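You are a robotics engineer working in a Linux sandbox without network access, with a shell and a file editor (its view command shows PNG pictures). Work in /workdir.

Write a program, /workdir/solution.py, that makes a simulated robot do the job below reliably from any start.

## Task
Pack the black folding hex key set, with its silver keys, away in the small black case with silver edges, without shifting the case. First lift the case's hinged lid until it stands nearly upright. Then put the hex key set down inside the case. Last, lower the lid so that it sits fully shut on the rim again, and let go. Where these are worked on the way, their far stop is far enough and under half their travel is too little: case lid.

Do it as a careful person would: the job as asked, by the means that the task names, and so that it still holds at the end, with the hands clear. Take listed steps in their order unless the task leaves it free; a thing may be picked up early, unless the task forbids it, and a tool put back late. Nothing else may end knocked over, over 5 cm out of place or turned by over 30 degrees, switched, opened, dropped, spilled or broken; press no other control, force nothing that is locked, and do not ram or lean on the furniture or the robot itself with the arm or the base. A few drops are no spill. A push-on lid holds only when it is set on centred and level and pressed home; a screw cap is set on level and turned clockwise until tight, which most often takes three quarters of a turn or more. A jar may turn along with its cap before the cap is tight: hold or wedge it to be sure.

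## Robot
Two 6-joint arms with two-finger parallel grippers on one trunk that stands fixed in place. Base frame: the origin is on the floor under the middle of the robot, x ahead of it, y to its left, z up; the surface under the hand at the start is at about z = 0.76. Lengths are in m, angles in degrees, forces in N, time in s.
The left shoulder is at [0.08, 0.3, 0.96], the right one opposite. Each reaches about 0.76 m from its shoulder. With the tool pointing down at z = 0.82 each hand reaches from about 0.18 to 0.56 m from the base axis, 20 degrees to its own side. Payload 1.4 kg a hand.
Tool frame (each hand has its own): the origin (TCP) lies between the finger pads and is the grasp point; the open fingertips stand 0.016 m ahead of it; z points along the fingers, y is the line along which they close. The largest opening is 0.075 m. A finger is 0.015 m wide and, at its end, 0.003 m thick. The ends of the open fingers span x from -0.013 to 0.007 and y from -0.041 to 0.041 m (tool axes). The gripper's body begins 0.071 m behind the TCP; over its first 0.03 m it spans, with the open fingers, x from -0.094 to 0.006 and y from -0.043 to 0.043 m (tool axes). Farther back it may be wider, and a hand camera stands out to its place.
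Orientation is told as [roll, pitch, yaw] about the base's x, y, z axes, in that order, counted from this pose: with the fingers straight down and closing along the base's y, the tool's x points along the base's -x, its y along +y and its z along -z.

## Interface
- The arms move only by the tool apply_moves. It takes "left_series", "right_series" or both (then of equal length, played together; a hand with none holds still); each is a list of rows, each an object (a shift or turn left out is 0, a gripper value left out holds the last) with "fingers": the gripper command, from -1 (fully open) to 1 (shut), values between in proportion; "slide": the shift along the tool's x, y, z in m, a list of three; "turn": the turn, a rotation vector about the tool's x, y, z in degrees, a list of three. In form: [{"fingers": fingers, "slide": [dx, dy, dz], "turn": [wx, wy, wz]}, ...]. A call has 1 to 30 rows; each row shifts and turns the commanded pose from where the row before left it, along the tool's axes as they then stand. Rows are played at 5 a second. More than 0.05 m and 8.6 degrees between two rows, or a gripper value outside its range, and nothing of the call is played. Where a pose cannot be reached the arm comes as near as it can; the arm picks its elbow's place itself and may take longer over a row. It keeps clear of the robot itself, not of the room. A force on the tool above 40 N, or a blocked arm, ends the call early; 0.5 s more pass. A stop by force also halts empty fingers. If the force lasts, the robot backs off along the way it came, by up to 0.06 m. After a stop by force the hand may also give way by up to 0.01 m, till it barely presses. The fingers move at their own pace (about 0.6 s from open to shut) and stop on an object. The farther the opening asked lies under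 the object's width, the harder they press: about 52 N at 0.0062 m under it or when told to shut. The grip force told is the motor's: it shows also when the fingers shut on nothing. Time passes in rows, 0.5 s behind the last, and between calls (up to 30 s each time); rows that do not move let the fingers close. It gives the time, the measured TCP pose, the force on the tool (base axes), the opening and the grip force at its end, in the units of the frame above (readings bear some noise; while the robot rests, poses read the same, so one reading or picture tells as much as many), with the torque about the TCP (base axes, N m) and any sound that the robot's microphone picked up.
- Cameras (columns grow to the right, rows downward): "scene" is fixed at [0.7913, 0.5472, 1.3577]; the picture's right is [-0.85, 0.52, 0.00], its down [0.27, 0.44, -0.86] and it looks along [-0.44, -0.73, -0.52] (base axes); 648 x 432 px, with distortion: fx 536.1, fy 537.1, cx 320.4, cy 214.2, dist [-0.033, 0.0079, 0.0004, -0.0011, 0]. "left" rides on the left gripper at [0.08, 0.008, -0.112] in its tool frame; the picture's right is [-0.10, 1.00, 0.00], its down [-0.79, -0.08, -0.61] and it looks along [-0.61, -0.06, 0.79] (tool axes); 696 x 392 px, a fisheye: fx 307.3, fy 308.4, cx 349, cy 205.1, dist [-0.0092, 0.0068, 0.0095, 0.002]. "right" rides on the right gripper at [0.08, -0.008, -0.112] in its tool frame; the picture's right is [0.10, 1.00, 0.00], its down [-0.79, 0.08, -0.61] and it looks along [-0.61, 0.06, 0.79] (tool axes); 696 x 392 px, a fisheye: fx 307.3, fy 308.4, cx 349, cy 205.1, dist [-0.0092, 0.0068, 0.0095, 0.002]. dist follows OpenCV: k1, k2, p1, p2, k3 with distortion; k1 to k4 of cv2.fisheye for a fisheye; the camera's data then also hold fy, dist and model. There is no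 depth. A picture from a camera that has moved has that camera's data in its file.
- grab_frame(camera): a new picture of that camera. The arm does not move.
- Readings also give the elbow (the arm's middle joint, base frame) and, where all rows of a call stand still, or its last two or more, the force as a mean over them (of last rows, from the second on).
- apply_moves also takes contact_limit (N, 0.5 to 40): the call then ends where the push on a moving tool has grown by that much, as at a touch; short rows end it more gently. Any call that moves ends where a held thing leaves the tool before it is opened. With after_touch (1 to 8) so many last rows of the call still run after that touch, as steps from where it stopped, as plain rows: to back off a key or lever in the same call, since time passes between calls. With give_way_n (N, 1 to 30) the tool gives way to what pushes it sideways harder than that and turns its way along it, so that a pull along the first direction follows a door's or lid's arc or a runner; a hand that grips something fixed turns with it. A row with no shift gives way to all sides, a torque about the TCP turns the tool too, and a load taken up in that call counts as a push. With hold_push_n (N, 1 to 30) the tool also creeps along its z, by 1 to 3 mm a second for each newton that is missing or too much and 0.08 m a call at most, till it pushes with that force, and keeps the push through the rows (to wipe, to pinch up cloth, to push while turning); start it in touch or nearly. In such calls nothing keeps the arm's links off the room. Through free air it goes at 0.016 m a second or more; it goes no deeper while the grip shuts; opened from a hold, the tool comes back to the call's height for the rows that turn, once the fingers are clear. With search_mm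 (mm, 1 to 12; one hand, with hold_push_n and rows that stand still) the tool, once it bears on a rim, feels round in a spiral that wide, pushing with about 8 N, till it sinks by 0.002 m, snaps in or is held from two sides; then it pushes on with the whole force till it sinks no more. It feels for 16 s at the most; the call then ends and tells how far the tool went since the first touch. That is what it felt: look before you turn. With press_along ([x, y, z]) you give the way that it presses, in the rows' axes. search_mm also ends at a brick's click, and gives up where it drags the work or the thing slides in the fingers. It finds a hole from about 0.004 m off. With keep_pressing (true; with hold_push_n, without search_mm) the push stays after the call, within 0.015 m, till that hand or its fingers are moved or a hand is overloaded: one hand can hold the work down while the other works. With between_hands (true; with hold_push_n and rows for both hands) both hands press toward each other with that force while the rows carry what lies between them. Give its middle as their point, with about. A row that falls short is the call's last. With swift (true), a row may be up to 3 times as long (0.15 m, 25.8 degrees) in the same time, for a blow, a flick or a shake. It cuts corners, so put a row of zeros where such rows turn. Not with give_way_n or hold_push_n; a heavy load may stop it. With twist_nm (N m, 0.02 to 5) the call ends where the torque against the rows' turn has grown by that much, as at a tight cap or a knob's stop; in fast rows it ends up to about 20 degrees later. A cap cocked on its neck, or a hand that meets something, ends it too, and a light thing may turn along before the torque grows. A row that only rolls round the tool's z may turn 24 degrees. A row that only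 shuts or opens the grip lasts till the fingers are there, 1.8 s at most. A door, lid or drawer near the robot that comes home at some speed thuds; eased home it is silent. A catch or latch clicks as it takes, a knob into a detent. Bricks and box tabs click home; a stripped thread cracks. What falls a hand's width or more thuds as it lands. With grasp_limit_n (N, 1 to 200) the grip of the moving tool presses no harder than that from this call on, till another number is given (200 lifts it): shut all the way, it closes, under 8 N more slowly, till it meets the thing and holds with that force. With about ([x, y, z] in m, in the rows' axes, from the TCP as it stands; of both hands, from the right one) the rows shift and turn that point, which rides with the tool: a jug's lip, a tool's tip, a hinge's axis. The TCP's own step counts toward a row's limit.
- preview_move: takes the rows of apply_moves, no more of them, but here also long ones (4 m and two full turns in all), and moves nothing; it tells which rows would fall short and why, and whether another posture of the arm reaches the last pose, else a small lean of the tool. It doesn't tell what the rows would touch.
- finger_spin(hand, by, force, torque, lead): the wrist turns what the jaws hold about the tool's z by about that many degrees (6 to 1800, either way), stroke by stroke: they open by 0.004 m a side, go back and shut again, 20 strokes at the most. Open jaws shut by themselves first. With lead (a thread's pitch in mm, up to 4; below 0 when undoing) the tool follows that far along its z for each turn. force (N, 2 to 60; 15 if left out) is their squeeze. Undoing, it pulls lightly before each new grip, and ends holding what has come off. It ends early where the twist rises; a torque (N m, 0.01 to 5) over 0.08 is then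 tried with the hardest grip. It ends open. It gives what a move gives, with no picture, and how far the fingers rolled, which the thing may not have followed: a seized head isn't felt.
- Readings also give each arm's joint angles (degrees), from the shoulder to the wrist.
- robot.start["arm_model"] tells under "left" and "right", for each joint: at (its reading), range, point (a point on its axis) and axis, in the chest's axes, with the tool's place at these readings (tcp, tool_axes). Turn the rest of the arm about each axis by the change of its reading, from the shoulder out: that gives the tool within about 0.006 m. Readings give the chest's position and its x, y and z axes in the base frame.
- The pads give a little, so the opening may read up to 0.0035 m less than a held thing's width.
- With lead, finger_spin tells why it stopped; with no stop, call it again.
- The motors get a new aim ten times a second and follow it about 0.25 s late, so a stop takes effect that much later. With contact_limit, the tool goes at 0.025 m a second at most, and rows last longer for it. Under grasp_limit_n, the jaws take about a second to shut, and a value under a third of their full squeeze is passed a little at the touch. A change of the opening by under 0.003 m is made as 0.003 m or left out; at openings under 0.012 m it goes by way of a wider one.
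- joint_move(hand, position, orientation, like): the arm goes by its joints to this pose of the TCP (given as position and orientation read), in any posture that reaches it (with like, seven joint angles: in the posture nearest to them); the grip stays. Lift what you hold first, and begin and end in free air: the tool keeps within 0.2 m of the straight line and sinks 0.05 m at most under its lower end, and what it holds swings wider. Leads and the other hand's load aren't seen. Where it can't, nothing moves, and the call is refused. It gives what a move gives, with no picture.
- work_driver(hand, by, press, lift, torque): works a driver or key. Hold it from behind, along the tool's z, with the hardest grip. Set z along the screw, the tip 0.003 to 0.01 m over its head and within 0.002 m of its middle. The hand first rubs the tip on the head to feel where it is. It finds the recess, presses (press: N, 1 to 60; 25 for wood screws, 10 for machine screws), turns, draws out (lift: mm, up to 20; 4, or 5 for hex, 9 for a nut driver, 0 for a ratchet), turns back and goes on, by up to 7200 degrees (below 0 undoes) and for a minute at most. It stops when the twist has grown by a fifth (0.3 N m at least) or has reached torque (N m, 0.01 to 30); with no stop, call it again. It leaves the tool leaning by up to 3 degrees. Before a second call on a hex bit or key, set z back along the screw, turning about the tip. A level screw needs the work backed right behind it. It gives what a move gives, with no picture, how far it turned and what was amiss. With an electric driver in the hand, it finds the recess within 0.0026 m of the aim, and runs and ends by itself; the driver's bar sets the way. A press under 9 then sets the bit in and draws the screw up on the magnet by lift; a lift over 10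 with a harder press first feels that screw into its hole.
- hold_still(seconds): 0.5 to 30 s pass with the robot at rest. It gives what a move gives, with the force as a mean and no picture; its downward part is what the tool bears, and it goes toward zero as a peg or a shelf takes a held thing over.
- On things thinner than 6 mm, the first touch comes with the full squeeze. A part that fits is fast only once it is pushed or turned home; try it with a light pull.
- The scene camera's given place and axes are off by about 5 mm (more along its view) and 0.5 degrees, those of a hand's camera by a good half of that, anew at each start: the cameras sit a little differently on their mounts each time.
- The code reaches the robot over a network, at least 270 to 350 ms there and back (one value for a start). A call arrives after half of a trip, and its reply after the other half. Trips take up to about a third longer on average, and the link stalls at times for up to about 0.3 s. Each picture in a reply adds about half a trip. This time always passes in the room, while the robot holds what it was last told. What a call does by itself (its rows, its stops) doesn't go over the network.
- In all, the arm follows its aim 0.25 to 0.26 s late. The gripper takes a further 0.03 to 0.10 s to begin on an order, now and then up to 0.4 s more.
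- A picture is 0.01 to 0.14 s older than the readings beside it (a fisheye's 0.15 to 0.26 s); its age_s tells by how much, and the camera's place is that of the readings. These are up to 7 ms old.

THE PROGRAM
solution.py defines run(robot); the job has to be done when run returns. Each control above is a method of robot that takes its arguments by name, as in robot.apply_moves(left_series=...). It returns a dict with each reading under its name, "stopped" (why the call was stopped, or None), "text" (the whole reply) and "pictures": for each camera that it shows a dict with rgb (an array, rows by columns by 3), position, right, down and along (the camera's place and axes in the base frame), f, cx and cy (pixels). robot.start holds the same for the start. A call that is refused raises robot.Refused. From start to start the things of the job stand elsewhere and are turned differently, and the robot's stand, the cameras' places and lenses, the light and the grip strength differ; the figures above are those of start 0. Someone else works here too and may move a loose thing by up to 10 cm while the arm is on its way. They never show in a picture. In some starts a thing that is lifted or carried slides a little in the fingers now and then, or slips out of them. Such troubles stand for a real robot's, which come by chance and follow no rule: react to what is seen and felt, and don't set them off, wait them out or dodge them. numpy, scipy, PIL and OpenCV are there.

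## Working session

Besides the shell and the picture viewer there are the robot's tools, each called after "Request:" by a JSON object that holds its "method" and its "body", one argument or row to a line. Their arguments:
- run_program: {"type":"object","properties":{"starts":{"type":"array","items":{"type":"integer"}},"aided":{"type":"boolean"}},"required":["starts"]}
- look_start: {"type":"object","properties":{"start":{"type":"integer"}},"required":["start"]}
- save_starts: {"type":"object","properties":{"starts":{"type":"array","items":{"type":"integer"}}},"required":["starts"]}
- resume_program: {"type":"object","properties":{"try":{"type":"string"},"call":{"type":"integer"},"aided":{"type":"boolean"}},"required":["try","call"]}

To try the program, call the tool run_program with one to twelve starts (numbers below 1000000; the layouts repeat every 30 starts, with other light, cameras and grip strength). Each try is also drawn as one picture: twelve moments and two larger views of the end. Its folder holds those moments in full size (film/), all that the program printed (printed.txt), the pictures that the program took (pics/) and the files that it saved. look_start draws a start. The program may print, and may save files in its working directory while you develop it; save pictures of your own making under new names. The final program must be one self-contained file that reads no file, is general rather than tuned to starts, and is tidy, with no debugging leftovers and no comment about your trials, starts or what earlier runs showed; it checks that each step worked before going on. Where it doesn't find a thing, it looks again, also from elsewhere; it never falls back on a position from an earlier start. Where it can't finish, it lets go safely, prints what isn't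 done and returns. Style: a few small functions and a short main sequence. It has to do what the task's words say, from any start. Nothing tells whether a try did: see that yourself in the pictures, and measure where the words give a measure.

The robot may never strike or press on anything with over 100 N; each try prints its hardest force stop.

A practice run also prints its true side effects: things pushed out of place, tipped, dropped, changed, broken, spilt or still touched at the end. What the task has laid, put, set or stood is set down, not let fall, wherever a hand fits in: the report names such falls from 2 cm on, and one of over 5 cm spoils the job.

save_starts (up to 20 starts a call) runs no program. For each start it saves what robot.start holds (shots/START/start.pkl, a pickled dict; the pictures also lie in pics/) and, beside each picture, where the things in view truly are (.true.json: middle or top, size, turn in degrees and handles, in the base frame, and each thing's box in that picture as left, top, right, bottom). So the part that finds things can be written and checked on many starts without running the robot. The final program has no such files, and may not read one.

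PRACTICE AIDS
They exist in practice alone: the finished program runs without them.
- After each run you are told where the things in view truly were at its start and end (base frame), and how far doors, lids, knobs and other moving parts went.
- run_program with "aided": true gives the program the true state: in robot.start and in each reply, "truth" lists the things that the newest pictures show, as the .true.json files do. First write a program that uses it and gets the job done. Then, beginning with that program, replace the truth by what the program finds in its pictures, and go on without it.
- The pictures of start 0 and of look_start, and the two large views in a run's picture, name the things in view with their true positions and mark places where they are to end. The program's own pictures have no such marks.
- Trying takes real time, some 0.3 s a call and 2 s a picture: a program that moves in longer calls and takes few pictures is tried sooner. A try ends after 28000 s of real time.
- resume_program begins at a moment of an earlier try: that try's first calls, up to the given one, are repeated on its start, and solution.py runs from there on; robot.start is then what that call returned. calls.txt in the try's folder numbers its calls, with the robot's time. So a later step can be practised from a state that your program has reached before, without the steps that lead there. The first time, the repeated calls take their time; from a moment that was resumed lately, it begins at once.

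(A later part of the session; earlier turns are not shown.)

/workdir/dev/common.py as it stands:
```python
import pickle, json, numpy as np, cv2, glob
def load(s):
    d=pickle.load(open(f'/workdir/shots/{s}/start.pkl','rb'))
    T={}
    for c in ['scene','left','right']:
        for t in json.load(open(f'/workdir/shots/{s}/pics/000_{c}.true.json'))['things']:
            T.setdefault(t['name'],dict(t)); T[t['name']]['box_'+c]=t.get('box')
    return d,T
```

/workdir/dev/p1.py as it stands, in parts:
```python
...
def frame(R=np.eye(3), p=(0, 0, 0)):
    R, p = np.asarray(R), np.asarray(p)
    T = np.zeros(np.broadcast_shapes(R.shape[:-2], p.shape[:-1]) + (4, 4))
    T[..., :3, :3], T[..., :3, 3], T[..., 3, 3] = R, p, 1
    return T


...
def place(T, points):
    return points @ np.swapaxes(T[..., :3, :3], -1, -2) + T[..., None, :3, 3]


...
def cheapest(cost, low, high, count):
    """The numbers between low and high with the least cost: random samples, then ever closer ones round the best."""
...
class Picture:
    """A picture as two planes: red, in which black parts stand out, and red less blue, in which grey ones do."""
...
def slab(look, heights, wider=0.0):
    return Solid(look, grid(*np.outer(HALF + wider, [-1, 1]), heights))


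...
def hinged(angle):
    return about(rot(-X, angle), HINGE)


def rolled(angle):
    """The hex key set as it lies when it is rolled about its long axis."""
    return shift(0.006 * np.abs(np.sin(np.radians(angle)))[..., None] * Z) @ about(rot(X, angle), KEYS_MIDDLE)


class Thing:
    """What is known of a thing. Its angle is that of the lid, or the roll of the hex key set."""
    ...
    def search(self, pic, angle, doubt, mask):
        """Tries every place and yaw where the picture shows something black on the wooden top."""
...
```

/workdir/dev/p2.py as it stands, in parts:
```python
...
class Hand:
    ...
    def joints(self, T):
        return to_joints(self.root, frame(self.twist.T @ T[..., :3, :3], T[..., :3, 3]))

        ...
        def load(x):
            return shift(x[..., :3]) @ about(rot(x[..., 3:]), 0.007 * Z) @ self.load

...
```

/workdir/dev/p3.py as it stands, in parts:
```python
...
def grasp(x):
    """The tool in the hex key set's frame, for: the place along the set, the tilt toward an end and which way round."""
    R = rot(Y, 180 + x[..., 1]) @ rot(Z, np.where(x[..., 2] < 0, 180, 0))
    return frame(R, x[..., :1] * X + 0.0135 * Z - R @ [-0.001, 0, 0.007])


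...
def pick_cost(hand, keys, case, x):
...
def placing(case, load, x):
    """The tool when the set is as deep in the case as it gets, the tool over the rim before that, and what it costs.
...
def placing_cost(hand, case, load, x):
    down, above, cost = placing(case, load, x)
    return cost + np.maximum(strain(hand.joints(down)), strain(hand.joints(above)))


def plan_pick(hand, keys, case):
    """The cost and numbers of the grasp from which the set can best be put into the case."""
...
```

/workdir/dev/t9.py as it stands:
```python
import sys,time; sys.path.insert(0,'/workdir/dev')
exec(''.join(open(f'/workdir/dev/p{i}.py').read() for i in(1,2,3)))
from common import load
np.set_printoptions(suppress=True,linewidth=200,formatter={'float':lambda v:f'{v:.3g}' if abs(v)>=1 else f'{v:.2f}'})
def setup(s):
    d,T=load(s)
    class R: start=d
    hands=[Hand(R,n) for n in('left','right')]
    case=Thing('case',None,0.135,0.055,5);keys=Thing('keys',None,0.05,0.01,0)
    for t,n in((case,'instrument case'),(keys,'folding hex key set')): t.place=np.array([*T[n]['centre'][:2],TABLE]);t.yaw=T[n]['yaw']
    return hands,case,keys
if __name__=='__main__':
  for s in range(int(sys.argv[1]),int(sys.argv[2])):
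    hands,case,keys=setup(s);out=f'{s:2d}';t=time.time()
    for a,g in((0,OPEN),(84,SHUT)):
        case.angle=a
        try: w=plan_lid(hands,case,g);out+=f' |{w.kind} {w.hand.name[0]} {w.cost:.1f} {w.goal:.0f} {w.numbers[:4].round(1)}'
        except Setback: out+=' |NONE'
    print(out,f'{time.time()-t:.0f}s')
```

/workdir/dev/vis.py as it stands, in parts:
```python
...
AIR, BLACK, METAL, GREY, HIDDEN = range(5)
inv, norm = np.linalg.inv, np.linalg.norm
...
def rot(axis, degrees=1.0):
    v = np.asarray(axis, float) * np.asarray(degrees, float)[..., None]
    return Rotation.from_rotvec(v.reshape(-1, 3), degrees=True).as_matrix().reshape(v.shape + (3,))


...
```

```bash
cd /workdir; cat dev/e4.py; sed -n 1,200p dev/models.py | grep -n "def draw" -A32; cat dev/mont.py dev/ov.py; cat shots/0/pics/000_scene.true.json | head -c 3000
```

```text
from arm import *
PARK=np.array([0,-25,100,40,0,0.])
QL=np.array([-0.040,-0.040,0.1105]);QT=np.array([0.0045,0,0.0135])
def pinch_pose(case,th,beta,sg,qt=QT,ql=QL):
    R=case.pose[:3,:3]@rot(X,beta)@rot(Y,180)@rot(Z,sg)
    return frame(R,place(case.pose@hinge(th),ql[None])[...,0,:]-R@qt)
def okq(q): return ((q>LOWEST)&(q<HIGHEST)).all(-1)
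def run(robot):
    hands=[Hand(robot,n) for n in('left','right')]
    for h in hands: h.jump(PARK)
    case=Thing(case_scene(case_solids(CASE)),0.135)
    fits,_=search(Picture(robot.grab_frame(camera='scene')['pictures']['scene']),case.parts,0.135)
    case.place,case.yaw=fits[0][1][:3],fits[0][1][3]
    TH=np.linspace(0,84,13);best=(1e9,)
    for h in hands:
        for sg in(-90,90):
            for b0 in range(-80,81,5):
                for db in range(-60,41,10):
                    B=b0+db*TH/84;T=pinch_pose(case,TH,B,sg);q=h.joints(T)
                    if not okq(q).all() or place(T,np.array([[0.085,0,-0.125]]))[...,2].min()<0.815: continue
                    off=B+TH-(90 if T[0,:3,0]@case.pose[:3,:3]@rot(X,b0)@Y<0 else 0)
                    cost=(np.abs(off).max()/60)**2+(abs(off[0])/60)**2+(db/60)**2+(25/q[:,2].min())**2
                    if cost<best[0]: best=(cost,h,sg,B,off,q)
    cost,h,sg,B,off,q=best;print(h.name,sg,B[[0,-1]],off[[0,-1]],q[0],q[-1])
    T0=pinch_pose(case,0,B[0],sg);C=case.place+0.06*Z;up=np.array([0,-12,0,0,0,0])
    for pitch in range(int(90-abs(B[0])),91,2):
        if pitch<45: continue
        R=T0[:3,:3];ax=unit(np.cross(R[:,2],-Z)+1e-9);R=rot(ax,pitch-(90-abs(B[0])))@R
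        L=frame(R,C-R@([0.08,0,-0.112]+0.25*np.array([-0.27,0,0.96])));break
    h.follow([h.joints(L)+up,h.joints(L)],0.035);h.follow([h.read],0.01)
    h.look(case,0.012);seen(h,'far');print(state(h))
    def grab(th,b,first):
        T=pinch_pose(case,th,b,sg);out=unit(-T[:3,2]+(case.pose@hinge(th))[:3,:3]@[0,-0.5,0.7])
        h.move(frame(p=0.04*out)@T,0.012);h.move(frame(p=0.025*out)@T);h.grip(0.034)
        h.look(case,0.003,lid=0 if first else 5);seen(h,'near')
        T=pinch_pose(case,case.angle,b,sg)
        e=h.move(frame(p=0.008*out)@T,0.004,tries=2);print(' pre',e*1000@case.pose[:3,:3])
        e=h.move(frame(p=-0.001*out)@T,0.003);print(' on',e*1000@case.pose[:3,:3],state(h))
        h.grip(0,6);print(' gap',h.gap,h.reply[h.name+'_finger_force'],state(h));h.look(case,0.002,lid=0 if first else 2);seen(h,'held')
        return out
    def swing(ths,Bs):
        for th,b in zip(ths,Bs):
            e=h.move(pinch_pose(case,th,b,sg),0.003);print(f' {th:.0f}',e*1000@case.pose[:3,:3],h.gap,state(h))
    grab(0,B[0],True);swing(TH[1:],B[1:]);h.grip(0.034);print('open',state(h))
    case.angle=84;h.move(frame(p=0.03*Z-0.03*h.pose()[:3,2])@h.pose());robot.grab_frame(camera='scene')
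    h.look(case,0.004,lid=8);seen(h,'opened');print(state(h))
    if truth(h,'case lid')['now']>60:
        grab(case.angle,B[-1],False);swing(TH[-2::-1],B[-2::-1]);h.grip(0.034);print('shut',state(h))
        h.move(frame(p=0.03*Z-0.03*h.pose()[:3,2])@h.pose());print(state(h))
33:def draw(pic,scene,size=600,gamma=0.6,span=3,text=''):
34-    e=Outline(pic,scene)
35-    if len(e.plane)<2: return np.zeros((size,size,3),np.uint8)
36-    uv,normal=e.pixels(scene);off,clear=e.offsets(uv,normal,span)
37-    m=(uv.min(0)+uv.max(0))/2;S=min(size*0.85/np.ptp(uv,axis=0).max(),8)
38-    M=np.array([[S,0,size/2-m[0]*S],[0,S,size/2-m[1]*S]])
39-    im=cv2.warpAffine(pic.data['rgb'][:,:,::-1].copy(),M,(size,size),flags=cv2.INTER_CUBIC)
40-    im=(255*(im/255.)**gamma).astype(np.uint8)
41-    for a,o,c in zip(uv*S+M[:,2],off,clear): cv2.circle(im,tuple(int(round(v)) for v in a),1,(0,255,0) if c>0.5 and abs(o)<1.2 else (255,0,0),-1)
42-    cv2.putText(im,text,(4,14),0,0.5,(255,255,0),1)
43-    return im
44-def sheet(ims,cols,f='/workdir/viz/a.png'):
45-    ims=list(ims)
46-    while len(ims)%cols: ims.append(ims[0]*0)
47-    cv2.imwrite(f,np.vstack([np.hstack(ims[i:i+cols]) for i in range(0,len(ims),cols)]))
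48-def joint(items,dims,sig,iters=6,spans=(4,3,3,2,2,2)):
49-    """items: (pic, mk(dims)->model, prior, sigma, x). Adjust dims by re-measuring the offsets."""
50-    keys=list(sig);d=dict(dims);xs=[it[4] for it in items]
51-    for span in spans[:iters]:
52-        H=np.diag([1/sig[k]**2 for k in keys]);g=np.array([(dims[k]-d[k])/sig[k]**2 for k in keys]);Q=[]
53-        for n,(pic,mk,prior,sigma,_) in enumerate(items):
54-            m=mk(d);q,x=fit(pic,m,prior,sigma,xs[n],(span,span));xs[n]=x;Q.append(q)
55-            e=Outline(pic,m(x));uv,nor=e.pixels(m(x));off,cl=e.offsets(uv,nor,span)
56-            J=((e.pixels(m(x+0.01*np.diag(sigma)))[0]-uv)*nor).sum(-1).T*100
57-            K=[]
58-            for k in keys:
59-                d2=dict(d);d2[k]+=0.0002;m2=mk(d2)(x);e2=Outline(pic,m2);uv2,n2=e2.pixels(m2)
60-                D=np.linalg.norm(uv[:,None]-uv2[None],axis=2)+10*(1-nor@n2.T);j=D.argmin(1)
61-                v=((uv2[j]-uv)*nor).sum(1);v[np.abs(v)>0.9]=0;K.append(v/0.0002)
62-            K=np.array(K).T;w=0.3*cl/(1+(off/(0.5*span))**2)**2
63-            A=J.T*w@J+np.eye(len(x));B=J.T*w@K;b=J.T*w@off+(prior-x)/(np.array(sigma)+1e-9)*(np.array(sigma)>0)
64-            H+=K.T*w@K-B.T@np.linalg.solve(A,B);g+=K.T*w@off-B.T@np.linalg.solve(A,b)
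65-        st=np.linalg.solve(H,g)
import sys,cv2,numpy as np
out=sys.argv[1];cols=int(sys.argv[2]);sc=float(sys.argv[3]);fs=sys.argv[4:]
ims=[]
for f in fs:
    im=cv2.imread(f); im=cv2.resize(im,None,fx=sc,fy=sc,interpolation=cv2.INTER_CUBIC if sc>1 else cv2.INTER_AREA)
    cv2.putText(im,'/'.join(f.split('/')[-3:]).replace('/pics','').replace('.png',''),(5,15),0,0.5,(0,255,0),1); ims.append(im)
H=max(i.shape[0] for i in ims);W=max(i.shape[1] for i in ims)
ims=[cv2.copyMakeBorder(i,0,H-i.shape[0],0,W-i.shape[1],0) for i in ims]
while len(ims)%cols: ims.append(ims[0]*0)
cv2.imwrite(out,np.vstack([np.hstack(ims[i:i+cols]) for i in range(0,len(ims),cols)]))
import sys,json; sys.path.insert(0,'/workdir/dev')
from lib0 import *
def pic(f):
    c=json.load(open(f.replace('.png','.json')))
    for k in ['position','right','down','along','dist']: c[k]=np.array(c[k],float)
    c['rgb']=cv2.imread(f)[:,:,::-1].copy(); return c
def boxedges(lo,hi):
    E=[]
    for ax in range(3):
        o=[i for i in range(3) if i!=ax]
        for a in (lo,hi):
            for b in (lo,hi):
                p=np.zeros(3);p[o[0]]=a[o[0]];p[o[1]]=b[o[1]];q=p.copy();p[ax]=lo[ax];q[ax]=hi[ax];E.append((p,q))
    return E
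def crop(c,P,S=3,gamma=0.6,edges=(),size=600):
    uv=project(c,P);m=(uv.min(0)+uv.max(0))/2
    S=min(size*0.9/np.ptp(uv,axis=0).max(),8)
    M=np.array([[S,0,size/2-m[0]*S],[0,S,size/2-m[1]*S]])
    im=cv2.warpAffine(c['rgb'][:,:,::-1].copy(),M,(size,size),flags=cv2.INTER_CUBIC)
    im=(255*(im/255.)**gamma).astype(np.uint8)
    for p,q in edges:
        w=project(c,np.linspace(p,q,24))*S+M[:,2]
        for a in w: cv2.circle(im,tuple(int(round(v)) for v in a),1,(0,255,0),-1)
    return im
{"time_s": 0.0, "things": [{"name": "case lid", "centre": [0.579, -0.156, 0.861], "handles": [[0.579, -0.099, 0.867]], "moves": "turns", "axis": [0.71, 0.71, 0.0], "pivot": [0.606, -0.183, 0.85], "now": -0.0, "shut_open": [0.0, 88.0], "box": [164, 217, 244, 281]}, {"name": "folding hex key set", "centre": [0.494, -0.081, 0.77], "size": [0.094, 0.031, 0.021], "yaw": 175.0, "tilt": 0, "foot_top_z": [0.76, 0.781], "box": [247, 282, 306, 316]}, {"name": "instrument case", "centre": [0.579, -0.156, 0.805], "size": [0.135, 0.075, 0.09], "yaw": -135.0, "tilt": 0, "foot_top_z": [0.76, 0.849], "box": [166, 233, 248, 325]}, {"name": "mode switch", "centre": [0.526, -0.351, 0.823], "handles": [[0.526, -0.351, 0.825]], "moves": "slides", "axis": [-0.71, -0.71, 0.0], "now": 0.0, "shut_open": [0.0, 0.016], "box": [193, 201, 202, 210]}, {"name": "cycle key", "centre": [0.553, -0.321, 0.82], "moves": "slides", "axis": [0.0, 0.0, -1.0], "now": -0.0, "shut_open": [0.0, 0.003], "box": [184, 213, 196, 222]}, {"name": "printed wedge", "centre": [0.383, -0.169, 0.764], "size": [0.026, 0.016, 0.009], "yaw": -135.0, "tilt": 0, "foot_top_z": [0.76, 0.769], "box": [303, 252, 314, 261]}, {"name": "driver power switch", "centre": [0.556, -0.38, 0.823], "handles": [[0.556, -0.38, 0.825]], "moves": "slides", "axis":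 [-0.71, -0.71, 0.0], "now": 0.0, "shut_open": [0.0, 0.016], "box": [173, 198, 182, 208]}, {"name": "close key", "centre": [0.576, -0.298, 0.82], "moves": "slides", "axis": [0.0, 0.0, -1.0], "now": -0.0, "shut_open": [0.0, 0.003], "box": [177, 222, 188, 232]}, {"name": "steel base plate", "centre": [0.425, -0.456, 0.766], "size": [0.2, 0.13, 0.012], "yaw": -135.0, "tilt": 0, "foot_top_z": [0.76, 0.772], "box": [192, 170, 267, 222]}, {"name": "claw driver", "centre": [0.573, -0.332, 0.788], "size": [0.17, 0.11, 0.056], "yaw": -135.0, "tilt": 0, "foot_top_z": [0.76, 0.816], "box": [130, 196, 224, 268]}, {"name": "open key", "centre": [0.6, -0.274, 0.82], "moves": "slides", "axis": [0.0, 0.0, -1.0], "now": -0.0, "shut_open": [0.0, 0.003], "box": [168, 232, 180, 242]}, {"name": "thinnest hex key", "centre": [0.479, -0.089, 0.782], "handles": [[0.493, -0.09, 0.787]], "moves": "turns", "axis": [-0.08, -1.0, 0.0], "pivot": [0.457, -0.087, 0.771], "now": 17.0, "shut_open": [0.0, 180.0], "box": [270, 285, 297, 289]}, {"name": "thin hex key", "centre": [0.483, -0.085, 0.782], "handles": [[0.498, -0.086, 0.786]], "moves": "turns", "axis": [-0.08, -1.0, 0.0], "pivot": [0.458, -0.083, 0.771], "now": 13.0, "shut_open": [0.0, 180.0], "box": [267, 287, 298, 292]}, {"name": "thick hex key", "centre": [0.487, -0.08, 0.781], "handles": [[0.504, -0.081, 0.784]], "moves": "turns", "axis": [-0.08, -1.0, 0.0], "pivot": [0.458, -0.078, 0.771], "now": 9.0, "shut_open": [0.0, 180.0], "box": [264, 288, 301, 296]}, {"name": "thickest hex key", "centre": [0.491, -0.074, 0.779], "handles": [[0.511, -0.075, 0.781]], "moves": "turns", "axis": [-0.08, -1.0, 0.0], "pivot": [0.458, -0.071, 0.771], "
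```

View /workdir/start0/pics/000_scene.png

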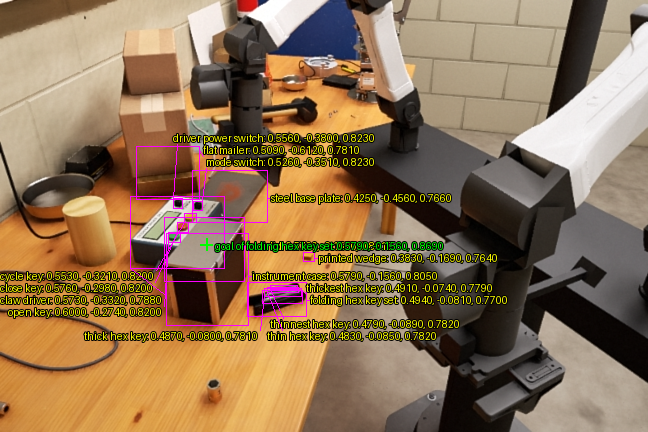

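```bash
cd /workdir; export OMP_NUM_THREADS=1 OPENBLAS_NUM_THREADS=1
cat > dev/t10.py <<'EOF'
from t9 import *
for s in range(int(sys.argv[1]),int(sys.argv[2])):
    d,T=load(s);pic=Picture(d['pictures']['scene']);out=f'{s:2d}'
    case=Thing('case',lambda T,a:[(BODY,T),(LID,T@hinged(a))],0.135,0.055,5);keys=Thing('keys',lambda T,a:[(KEYS,T@rolled(a))],0.05,0.01,0)
    others=[]
    for t,n in((case,'instrument case'),(keys,'folding hex key set')):
        t0=time.time();q,x=t.search(pic,0,0.5,others)
        c=T[n]['centre']
        out+=f" | {c[0]:.2f},{c[1]:.2f},{T[n]['yaw']:.0f} q{q:.2f} e{(x[:2]-c[:2])*1000} {(x[3]-T[n]['yaw']+180)%360-180:.0f} {time.time()-t0:.0f}s"
        if t is case: others=[([slab(HIDDEN,(0,LID_TOP),0.002)],frame(rot(Z,x[3]),x[:3]))]
    print(out,flush=True)
EOF
cd dev; (python3 t10.py 0 15 > /tmp/a.txt & python3 t10.py 15 30 > /tmp/b.txt; wait); cat /tmp/a.txt /tmp/b.txt
```

```text
 0 | 0.58,-0.16,-135 q0.75 e[1.34 -0.82] 0 4s | 0.49,-0.08,175 q0.91 e[-1.83 -7.77] 0 2s
 1 | 0.38,-0.17,135 q0.80 e[3.35 1.95] 1 5s | 0.46,-0.08,-125 q0.90 e[-0.64 2.36] -0 4s
 2 | 0.64,-0.07,47 q0.60 e[3.65 -6.98] 0 3s | 0.44,-0.04,-1 q0.77 e[7.31 -9.51] -1 2s
 3 | 0.56,-0.10,-90 q0.94 e[-3.35 5.4] 1 3s | 0.35,-0.11,48 q0.82 e[-8.32 14.8] 1 2s
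 4 | 0.61,-0.06,-127 q0.77 e[-3.53 11.8] 0 3s | 0.61,0.18,64 q0.86 e[-1.66 13.6] 0 1s
 5 | 0.37,-0.17,32 q0.96 e[10.5 -5.82] -0 3s | 0.27,-0.05,-145 q0.91 e[9.79 -9.49] 0 2s
 6 | 0.50,-0.21,-139 q0.92 e[0.40 4.8] -1 4s | 0.54,-0.05,-21 q0.92 e[-2.15 3.9] 0 3s
 7 | 0.67,0.06,-54 q0.83 e[-10.3 -8.93] 1 4s | 0.46,0.10,-162 q0.93 e[-4.66 -9.5] 1 3s
 8 | 0.73,0.06,93 q0.86 e[-7.34 -2.87] 0 4s | 0.55,-0.02,95 q0.89 e[-3.99 -1.67] -0 3s
 9 | 0.61,-0.16,67 q0.74 e[3.44 -0.98] 1 4s | 0.66,0.04,-45 q0.88 e[-0.95 0.49] 0 4s
10 | 0.61,-0.12,71 q0.86 e[5.41 -3.8] 0 3s | 0.47,-0.07,-57 q0.85 e[3.69 -8.59] -0 1s
11 | 0.71,0.05,-146 q0.77 e[6.72 -12.8] -1 5s | 0.53,0.11,-9 q0.90 e[6.91 -15.3] 0 4s
12 | 0.39,-0.25,-135 q0.77 e[0.98 -2.07] -0 3s | 0.38,-0.12,-163 q0.87 e[-6.24 -3.44] 0 2s
13 | 0.59,-0.03,-30 q0.96 e[-1.59 4.13] 0 4s | 0.61,0.12,-18 q0.81 e[-0.36 2.34] -0 3s
14 | 0.65,0.07,-71 q0.97 e[-7.2 -6.25] 0 3s | 0.67,0.28,20 q0.93 e[-9.64 5.44] 0 2s
15 | 0.68,0.18,177 q0.75 e[-4.86 -0.83] -1 5s | 0.56,0.03,23 q0.91 e[-6.86 2.54] -1 3s
16 | 0.44,-0.03,-71 q0.86 e[-3.6 7.06] -1 3s | 0.31,-0.09,-167 q0.88 e[-1.66 -5.58] -0 2s
17 | 0.71,0.03,-102 q0.98 e[2.9 -10.8] -1 4s | 0.60,0.12,-87 q0.95 e[6.06 -4.3] -1 2s
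18 | 0.53,0.02,72 q0.90 e[-2.25 5.06] 0 4s | 0.39,-0.06,-123 q0.90 e[1.07 2.58] -0 2s
19 | 0.60,-0.07,28 q0.95 e[-0.47 1.4] -0 4s | 0.40,-0.01,1 q0.92 e[-0.19 -6.41] 1 3s
20 | 0.68,0.12,62 q0.74 e[-2.27 -7.52] 0 5s | 0.50,0.08,6 q0.88 e[2.89 -6.02] 0 3s
21 | 0.47,-0.17,-142 q0.94 e[4.7 -9.4] -0 3s | 0.51,0.02,157 q0.93 e[-1.47 -21.9] 1 2s
22 | 0.43,-0.16,-149 q0.76 e[-3.27 1.97] -0 3s | 0.51,-0.04,46 q0.78 e[1.98 -1.63] -1 2s
23 | 0.73,0.08,60 q0.97 e[-7.32 -0.17] -1 3s | 0.65,0.17,42 q0.90 e[-9.44 -3.84] 0 2s
24 | 0.64,0.03,175 q0.76 e[0.22 -1.18] 0 5s | 0.71,0.15,177 q0.87 e[-2.6 1.36] -0 4s
25 | 0.65,0.03,89 q0.95 e[-2 3.83] -0 5s | 0.50,-0.04,-147 q0.90 e[-0.86 4.84] -0 3s
26 | 0.51,-0.10,162 q0.80 e[4.98 1.42] 0 4s | 0.36,-0.17,-138 q0.88 e[2.59 -20.9] 0 2s
27 | 0.60,-0.07,136 q0.95 e[-0.40 1.3] 1 4s | 0.44,-0.01,59 q0.84 e[-3.49 6.45] 0 3s
28 | 0.68,0.03,39 q0.77 e[1.62 2.3] 0 4s | 0.72,0.21,-73 q0.89 e[-2.62 2.83] 1 3s
29 | 0.37,-0.18,53 q0.80 e[-9.49 0.20] -0 3s | 0.44,0.01,6 q0.51 e[-136 -399] -64 2s
```

```bash
cd /workdir; export OMP_NUM_THREADS=1 OPENBLAS_NUM_THREADS=1
cat > dev/t11.py <<'EOF'
from t9 import *
for s in range(int(sys.argv[1]),int(sys.argv[2])):
    hands,case,keys=setup(s);case.angle=83;out=f'{s:2d}';t=time.time()
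    res=[(*plan_pick(h,keys,case),h) for h in hands]
    c,x,h=min(res,key=lambda r:r[0])
    load=inv(grasp(x));down,above,pc=placing(case,load,x[None,4:])
    kp=place(inv(case.pose)@down[0]@load,KEYS_POINTS)
    mid=place(inv(case.pose)@down[0]@load,KEYS_MIDDLE)[0]
    print(out,[round(r[0],1) for r in res],h.name[0],'u%.0f tilt%.0f %d lean%.0f|hd%.0f sl%.0f roll%.0f'%(x[0]*1e3,x[1],np.sign(x[2]),*x[3:7]),x[7:]*1e3,'pick%.1f place%.1f low%.0f mid%.0f'%(pick_cost(h,keys,case,x[None])[0],pc[0],kp[:,2].min()*1e3,mid[2]*1e3),f'{time.time()-t:.0f}s',flush=True)
EOF
cd dev; (python3 t11.py 0 15 > /tmp/a.txt 2>&1 & python3 t11.py 15 30 > /tmp/b.txt 2>&1; wait); cat /tmp/a.txt /tmp/b.txt
```

```text
 0 [np.float64(19.3), np.float64(11.1)] r u35 tilt37 -1 lean-3|hd-1 sl-24 roll13 [3.74 -2.21] pick0.2 place10.9 low37 mid67 1s
 1 [np.float64(5.3), np.float64(8.3)] l u-27 tilt-31 -1 lean16|hd219 sl67 roll-54 [-3.13 -3.4] pick1.6 place3.6 low5 mid54 1s
 2 [np.float64(42.1), np.float64(11.0)] r u37 tilt-16 1 lean13|hd0 sl-47 roll14 [-6.74 -3.51] pick0.6 place10.4 low25 mid67 1s
 3 [np.float64(3.3), np.float64(4.6)] l u37 tilt22 1 lean-2|hd26 sl-72 roll35 [-18.3 -2.31] pick0.2 place3.0 low4 mid53 1s
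 4 [np.float64(4.4), np.float64(27.1)] l u-35 tilt-22 -1 lean-10|hd215 sl68 roll-45 [5.59 -2.15] pick0.5 place3.9 low4 mid54 1s
 5 [np.float64(17.2), np.float64(4.6)] r u-36 tilt-16 -1 lean-12|hd209 sl67 roll-20 [-11.9 -2.24] pick0.5 place4.0 low5 mid53 1s
 6 [np.float64(18.9), np.float64(5.7)] r u-37 tilt-41 1 lean4|hd224 sl70 roll-47 [5.89 1.83] pick1.0 place4.7 low4 mid53 1s
 7 [np.float64(9.2), np.float64(20.8)] l u-33 tilt4 -1 lean-8|hd182 sl54 roll-16 [-5.21 0.88] pick0.7 place8.6 low18 mid63 1s
 8 [np.float64(41.1), np.float64(40.0)] r u-37 tilt-12 -1 lean-7|hd21 sl36 roll-85 [-16.7 -15.5] pick0.3 place39.1 low85 mid125 1s
 9 [np.float64(63.7), np.float64(67.6)] l u-34 tilt-35 1 lean15|hd184 sl22 roll59 [-5.72 -10.8] pick0.7 place62.4 low138 mid172 1s
10 [np.float64(55.7), np.float64(15.4)] r u-36 tilt-31 -1 lean17|hd65 sl60 roll-29 [-0.04 -10.2] pick1.8 place13.5 low24 mid72 1s
11 [np.float64(12.2), np.float64(23.8)] l u36 tilt-17 1 lean-4|hd179 sl-48 roll-17 [12.2 -0.68] pick0.3 place11.2 low24 mid67 1s
12 [np.float64(4.2), np.float64(6.9)] l u36 tilt26 1 lean15|hd27 sl-68 roll53 [-10.8 -2.27] pick1.0 place3.2 low4 mid53 1s
13 [np.float64(16.0), np.float64(30.8)] l u32 tilt-31 1 lean-11|hd-0 sl-31 roll15 [-9.34 -1.71] pick0.9 place15.1 low40 mid75 1s
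14 [np.float64(13.3), np.float64(123.3)] l u-37 tilt-41 1 lean-9|hd-24 sl52 roll47 [-0.91 -2.54] pick1.1 place12.0 low23 mid71 1s
15 [np.float64(15.0), np.float64(63.6)] l u34 tilt-30 1 lean-4|hd176 sl-35 roll-12 [-2.23 -5.13] pick0.4 place14.6 low38 mid75 1s
16 [np.float64(3.0), np.float64(11.7)] l u37 tilt27 1 lean-3|hd24 sl-71 roll40 [-21.4 -1.9] pick0.3 place2.7 low4 mid53 1s
17 [np.float64(6.5), np.float64(22.4)] l u-35 tilt-20 -1 lean6|hd-42 sl72 roll46 [-23.4 -6.56] pick0.3 place5.9 low5 mid54 1s
18 [np.float64(23.7), np.float64(18.6)] r u-19 tilt27 -1 lean17|hd186 sl37 roll-5 [23.2 -5.37] pick0.8 place17.7 low44 mid80 1s
19 [np.float64(35.7), np.float64(10.3)] r u34 tilt-15 1 lean20|hd11 sl-37 roll9 [-1.76 -4.38] pick1.2 place9.1 low27 mid64 1s
20 [np.float64(49.2), np.float64(35.6)] r u-22 tilt-34 1 lean11|hd-4 sl-36 roll0 [-24.1 -15.7] pick0.4 place34.9 low81 mid115 1s
21 [np.float64(12.9), np.float64(4.0)] r u37 tilt25 1 lean-11|hd186 sl-67 roll-22 [7.66 -1.14] pick0.8 place3.2 low6 mid54 1s
22 [np.float64(6.0), np.float64(9.4)] l u37 tilt12 1 lean-20|hd155 sl-68 roll-20 [1.83 -2.19] pick1.6 place4.4 low6 mid54 1s
23 [np.float64(48.8), np.float64(91.3)] l u-33 tilt-25 -1 lean-10|hd13 sl44 roll-87 [-20.4 -13.8] pick13.3 place35.2 low75 mid118 1s
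24 [np.float64(13.5), np.float64(98.6)] l u32 tilt44 -1 lean13|hd20 sl-53 roll64 [-4.61 -4.32] pick1.8 place11.3 low22 mid69 1s
25 [np.float64(24.2), np.float64(38.5)] l u33 tilt36 1 lean12|hd-25 sl-48 roll-71 [17.5 -17.2] pick1.8 place22.2 low46 mid92 1s
26 [np.float64(5.9), np.float64(15.2)] l u37 tilt11 1 lean20|hd148 sl-66 roll-20 [7.17 -2.71] pick1.4 place4.4 low6 mid54 1s
27 [np.float64(7.8), np.float64(37.1)] l u36 tilt6 1 lean-21|hd161 sl-72 roll-2 [18.7 -3.72] pick1.3 place6.5 low12 mid58 1s
28 [np.float64(29.4), np.float64(223.1)] l u-36 tilt-32 -1 lean22|hd29 sl26 roll-76 [10 -11.1] pick3.4 place25.9 low62 mid98 1s
29 [np.float64(28.8), np.float64(9.2)] r u-37 tilt-41 1 lean8|hd188 sl71 roll-15 [-6.63 -4.45] pick1.0 place8.1 low16 mid64 1s
```

```bash
cd /workdir; export OMP_NUM_THREADS=1 OPENBLAS_NUM_THREADS=1
cat > dev/t12.py <<'EOF'
from t9 import *
for s in range(int(sys.argv[1]),int(sys.argv[2])):
    hands,case,keys=setup(s);case.angle=86;out=f'{s:2d} {case.place[:2]} {case.yaw:.0f}';t=time.time()
    res=[(*cheapest(lambda x:placing_cost(h,case,inv(grasp(x)),x[:,4:]),[-0.037, -55, -1, -22] + PLACINGS[0], [0.037, 55, 1, 22] + PLACINGS[1], 60000),h) for h in hands]
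    c,x,h=min(res,key=lambda r:r[0])
    load=inv(grasp(x));down,above,pc=placing(case,load,x[None,4:])
    kp=place(inv(case.pose)@down[0]@load,KEYS_POINTS)
    mid=place(inv(case.pose)@down[0]@load,KEYS_MIDDLE)[0]
    print(out,[float(round(r[0],1)) for r in res],h.name[0],'u%.0f tilt%.0f %d|hd%.0f sl%.0f roll%.0f'%(x[0]*1e3,x[1],np.sign(x[2]),*x[4:7]),x[7:]*1e3,'place%.1f low%.0f mid%.0f'%(pc[0],kp[:,2].min()*1e3,mid[2]*1e3),h.joints(down[0]).round(),f'{time.time()-t:.0f}s',flush=True)
EOF
cd dev; (python3 t12.py 0 15 > /tmp/a.txt 2>&1 & python3 t12.py 15 30 > /tmp/b.txt 2>&1; wait); cat /tmp/a.txt /tmp/b.txt
```

```text
 0 [0.58 -0.16] -135 [3.6, 2.5] r u37 tilt23 1|hd188 sl-60 roll-21 [18.3 3.4] place2.5 low4 mid51 [16 38 78 11 4 -21] 3s
 1 [0.38 -0.17] 135 [2.5, 2.6] l u37 tilt28 1|hd189 sl-66 roll-26 [13.3 3.57] place2.5 low4 mid52 [-53 45 66 16 -13 -1] 3s
 2 [0.64 -0.07] 47 [24.8, 3.2] r u37 tilt49 1|hd212 sl-52 roll57 [-7.17 -2.41] place3.2 low6 mid54 [17 52 53 26 -5 71] 3s
 3 [0.56 -0.10] -90 [2.6, 2.4] r u37 tilt27 1|hd153 sl-71 roll-31 [20.6 1.2] place2.4 low4 mid53 [21 35 86 -3 2 -15] 3s
 4 [0.61 -0.06] -127 [2.8, 2.5] r u37 tilt22 1|hd186 sl-60 roll-21 [14.8 2.95] place2.5 low4 mid51 [25 51 54 20 2 -18] 3s
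 5 [0.37 -0.17] 32 [10.1, 2.5] r u-36 tilt-30 -1|hd199 sl70 roll-38 [-20.4 2.54] place2.5 low4 mid53 [6 21 100 48 45 -78] 3s
 6 [0.50 -0.21] -139 [3.2, 2.4] r u37 tilt30 1|hd156 sl-71 roll-34 [21.6 1.5] place2.4 low4 mid53 [20 24 100 8 -31 22] 3s
 7 [0.67 0.06] -54 [2.7, 4.6] l u-37 tilt-36 -1|hd-24 sl58 roll72 [8.02 2.94] place2.7 low4 mid52 [-23 58 49 12 21 -59] 3s
 8 [0.73 0.06] 93 [22.9, 29.5] l u37 tilt39 1|hd-5 sl-34 roll-79 [19.9 -15.2] place22.4 low52 mid92 [-8 72 27 9 -22 -55] 3s
 9 [0.61 -0.16] 67 [26.5, 2.9] r u37 tilt55 1|hd206 sl-53 roll55 [1.21 -5.5] place2.9 low5 mid53 [5 51 53 33 13 49] 3s
10 [0.61 -0.12] 71 [21.3, 2.7] r u37 tilt55 1|hd207 sl-51 roll55 [0.57 -3.56] place2.7 low4 mid51 [8 53 51 33 15 49] 3s
11 [0.71 0.05] -146 [3.5, 7.1] l u-37 tilt-30 -1|hd203 sl70 roll-86 [-14.3 3.62] place3.3 low4 mid53 [-22 65 41 0.00 -2 25] 3s
12 [0.39 -0.25] -135 [2.6, 2.5] r u-37 tilt-39 -1|hd-27 sl71 roll45 [20.6 -2.89] place2.5 low4 mid53 [21 8 117 20 -35 35] 3s
13 [0.59 -0.03] -30 [2.8, 2.5] r u-36 tilt-40 -1|hd-26 sl68 roll57 [18.8 -0.70] place2.5 low4 mid53 [25 50 56 21 14 -45] 3s
14 [0.65 0.07] -71 [2.5, 3.6] l u-35 tilt-29 -1|hd207 sl72 roll-30 [-22.1 1.55] place2.4 low4 mid53 [-23 55 49 17 12 1] 3s
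15 [0.68 0.18] 177 [2.6, 23.1] l u37 tilt27 1|hd194 sl-71 roll-25 [14.2 2.35] place2.6 low4 mid52 [-9 54 51 16 -9 -2] 3s
16 [0.44 -0.03] -71 [2.4, 2.4] r u-37 tilt-30 -1|hd-27 sl72 roll33 [21.4 1.49] place2.4 low4 mid53 [34 22 105 -6 5 -19] 3s
17 [0.71 0.03] -102 [3.7, 5.6] l u37 tilt23 1|hd155 sl-72 roll-69 [19.4 0.57] place3.5 low5 mid54 [-21 66 40 -1 -3 -18] 3s
18 [0.53 0.02] 72 [3.7, 2.8] r u-37 tilt-55 -1|hd32 sl55 roll-54 [1.74 -1.82] place2.8 low4 mid52 [27 48 59 30 5 58] 3s
19 [0.60 -0.07] 28 [14.8, 2.5] r u-37 tilt-20 -1|hd171 sl60 roll-20 [-12.4 3.67] place2.5 low4 mid51 [18 52 52 23 20 -9] 3s
20 [0.68 0.12] 62 [19.6, 17.9] r u-37 tilt-43 -1|hd20 sl37 roll-80 [-6.57 -8.36] place17.4 low41 mid82 [29 71 28 8 -4 69] 3s
21 [0.47 -0.17] -142 [2.5, 2.5] r u37 tilt31 1|hd157 sl-71 roll-37 [22.7 1.49] place2.4 low4 mid53 [29 23 99 18 -38 36] 3s
22 [0.43 -0.16] -149 [2.5, 2.5] r u37 tilt31 1|hd156 sl-71 roll-35 [21.6 0.92] place2.4 low4 mid53 [34 22 99 28 -41 49] 3s
23 [0.73 0.08] 60 [28.1, 21.1] r u-36 tilt-52 -1|hd4 sl29 roll-81 [-8.17 -13.3] place20.4 low51 mid88 [25 75 22 7 -3 79] 3s
24 [0.64 0.03] 175 [2.5, 6.4] l u37 tilt23 1|hd186 sl-67 roll-23 [25.3 2.84] place2.5 low4 mid52 [-24 53 53 14 -3 -9] 3s
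25 [0.65 0.03] 89 [15.9, 16.8] l u37 tilt41 1|hd-19 sl-42 roll-69 [13.9 -13.3] place15.4 low34 mid78 [-13 64 33 22 -23 -43] 3s
26 [0.51 -0.10] 162 [2.5, 2.5] l u37 tilt23 1|hd187 sl-64 roll-22 [8.25 2.92] place2.5 low4 mid52 [-40 51 55 17 -0.00 -13] 3s
27 [0.60 -0.07] 136 [3.2, 4.1] l u-36 tilt-18 -1|hd17 sl71 roll28 [24.9 2.39] place3.2 low5 mid54 [-28 58 48 8 -26 9] 3s
28 [0.68 0.03] 39 [17.4, 4.3] r u-36 tilt-8 -1|hd167 sl69 roll-24 [-30 6.6] place4.2 low5 mid54 [22 64 42 1 28 -6] 3s
29 [0.37 -0.18] 53 [4.3, 2.6] r u37 tilt36 1|hd-18 sl-71 roll27 [-15 1.48] place2.6 low4 mid53 [8 10 114 24 33 -44] 3s
```

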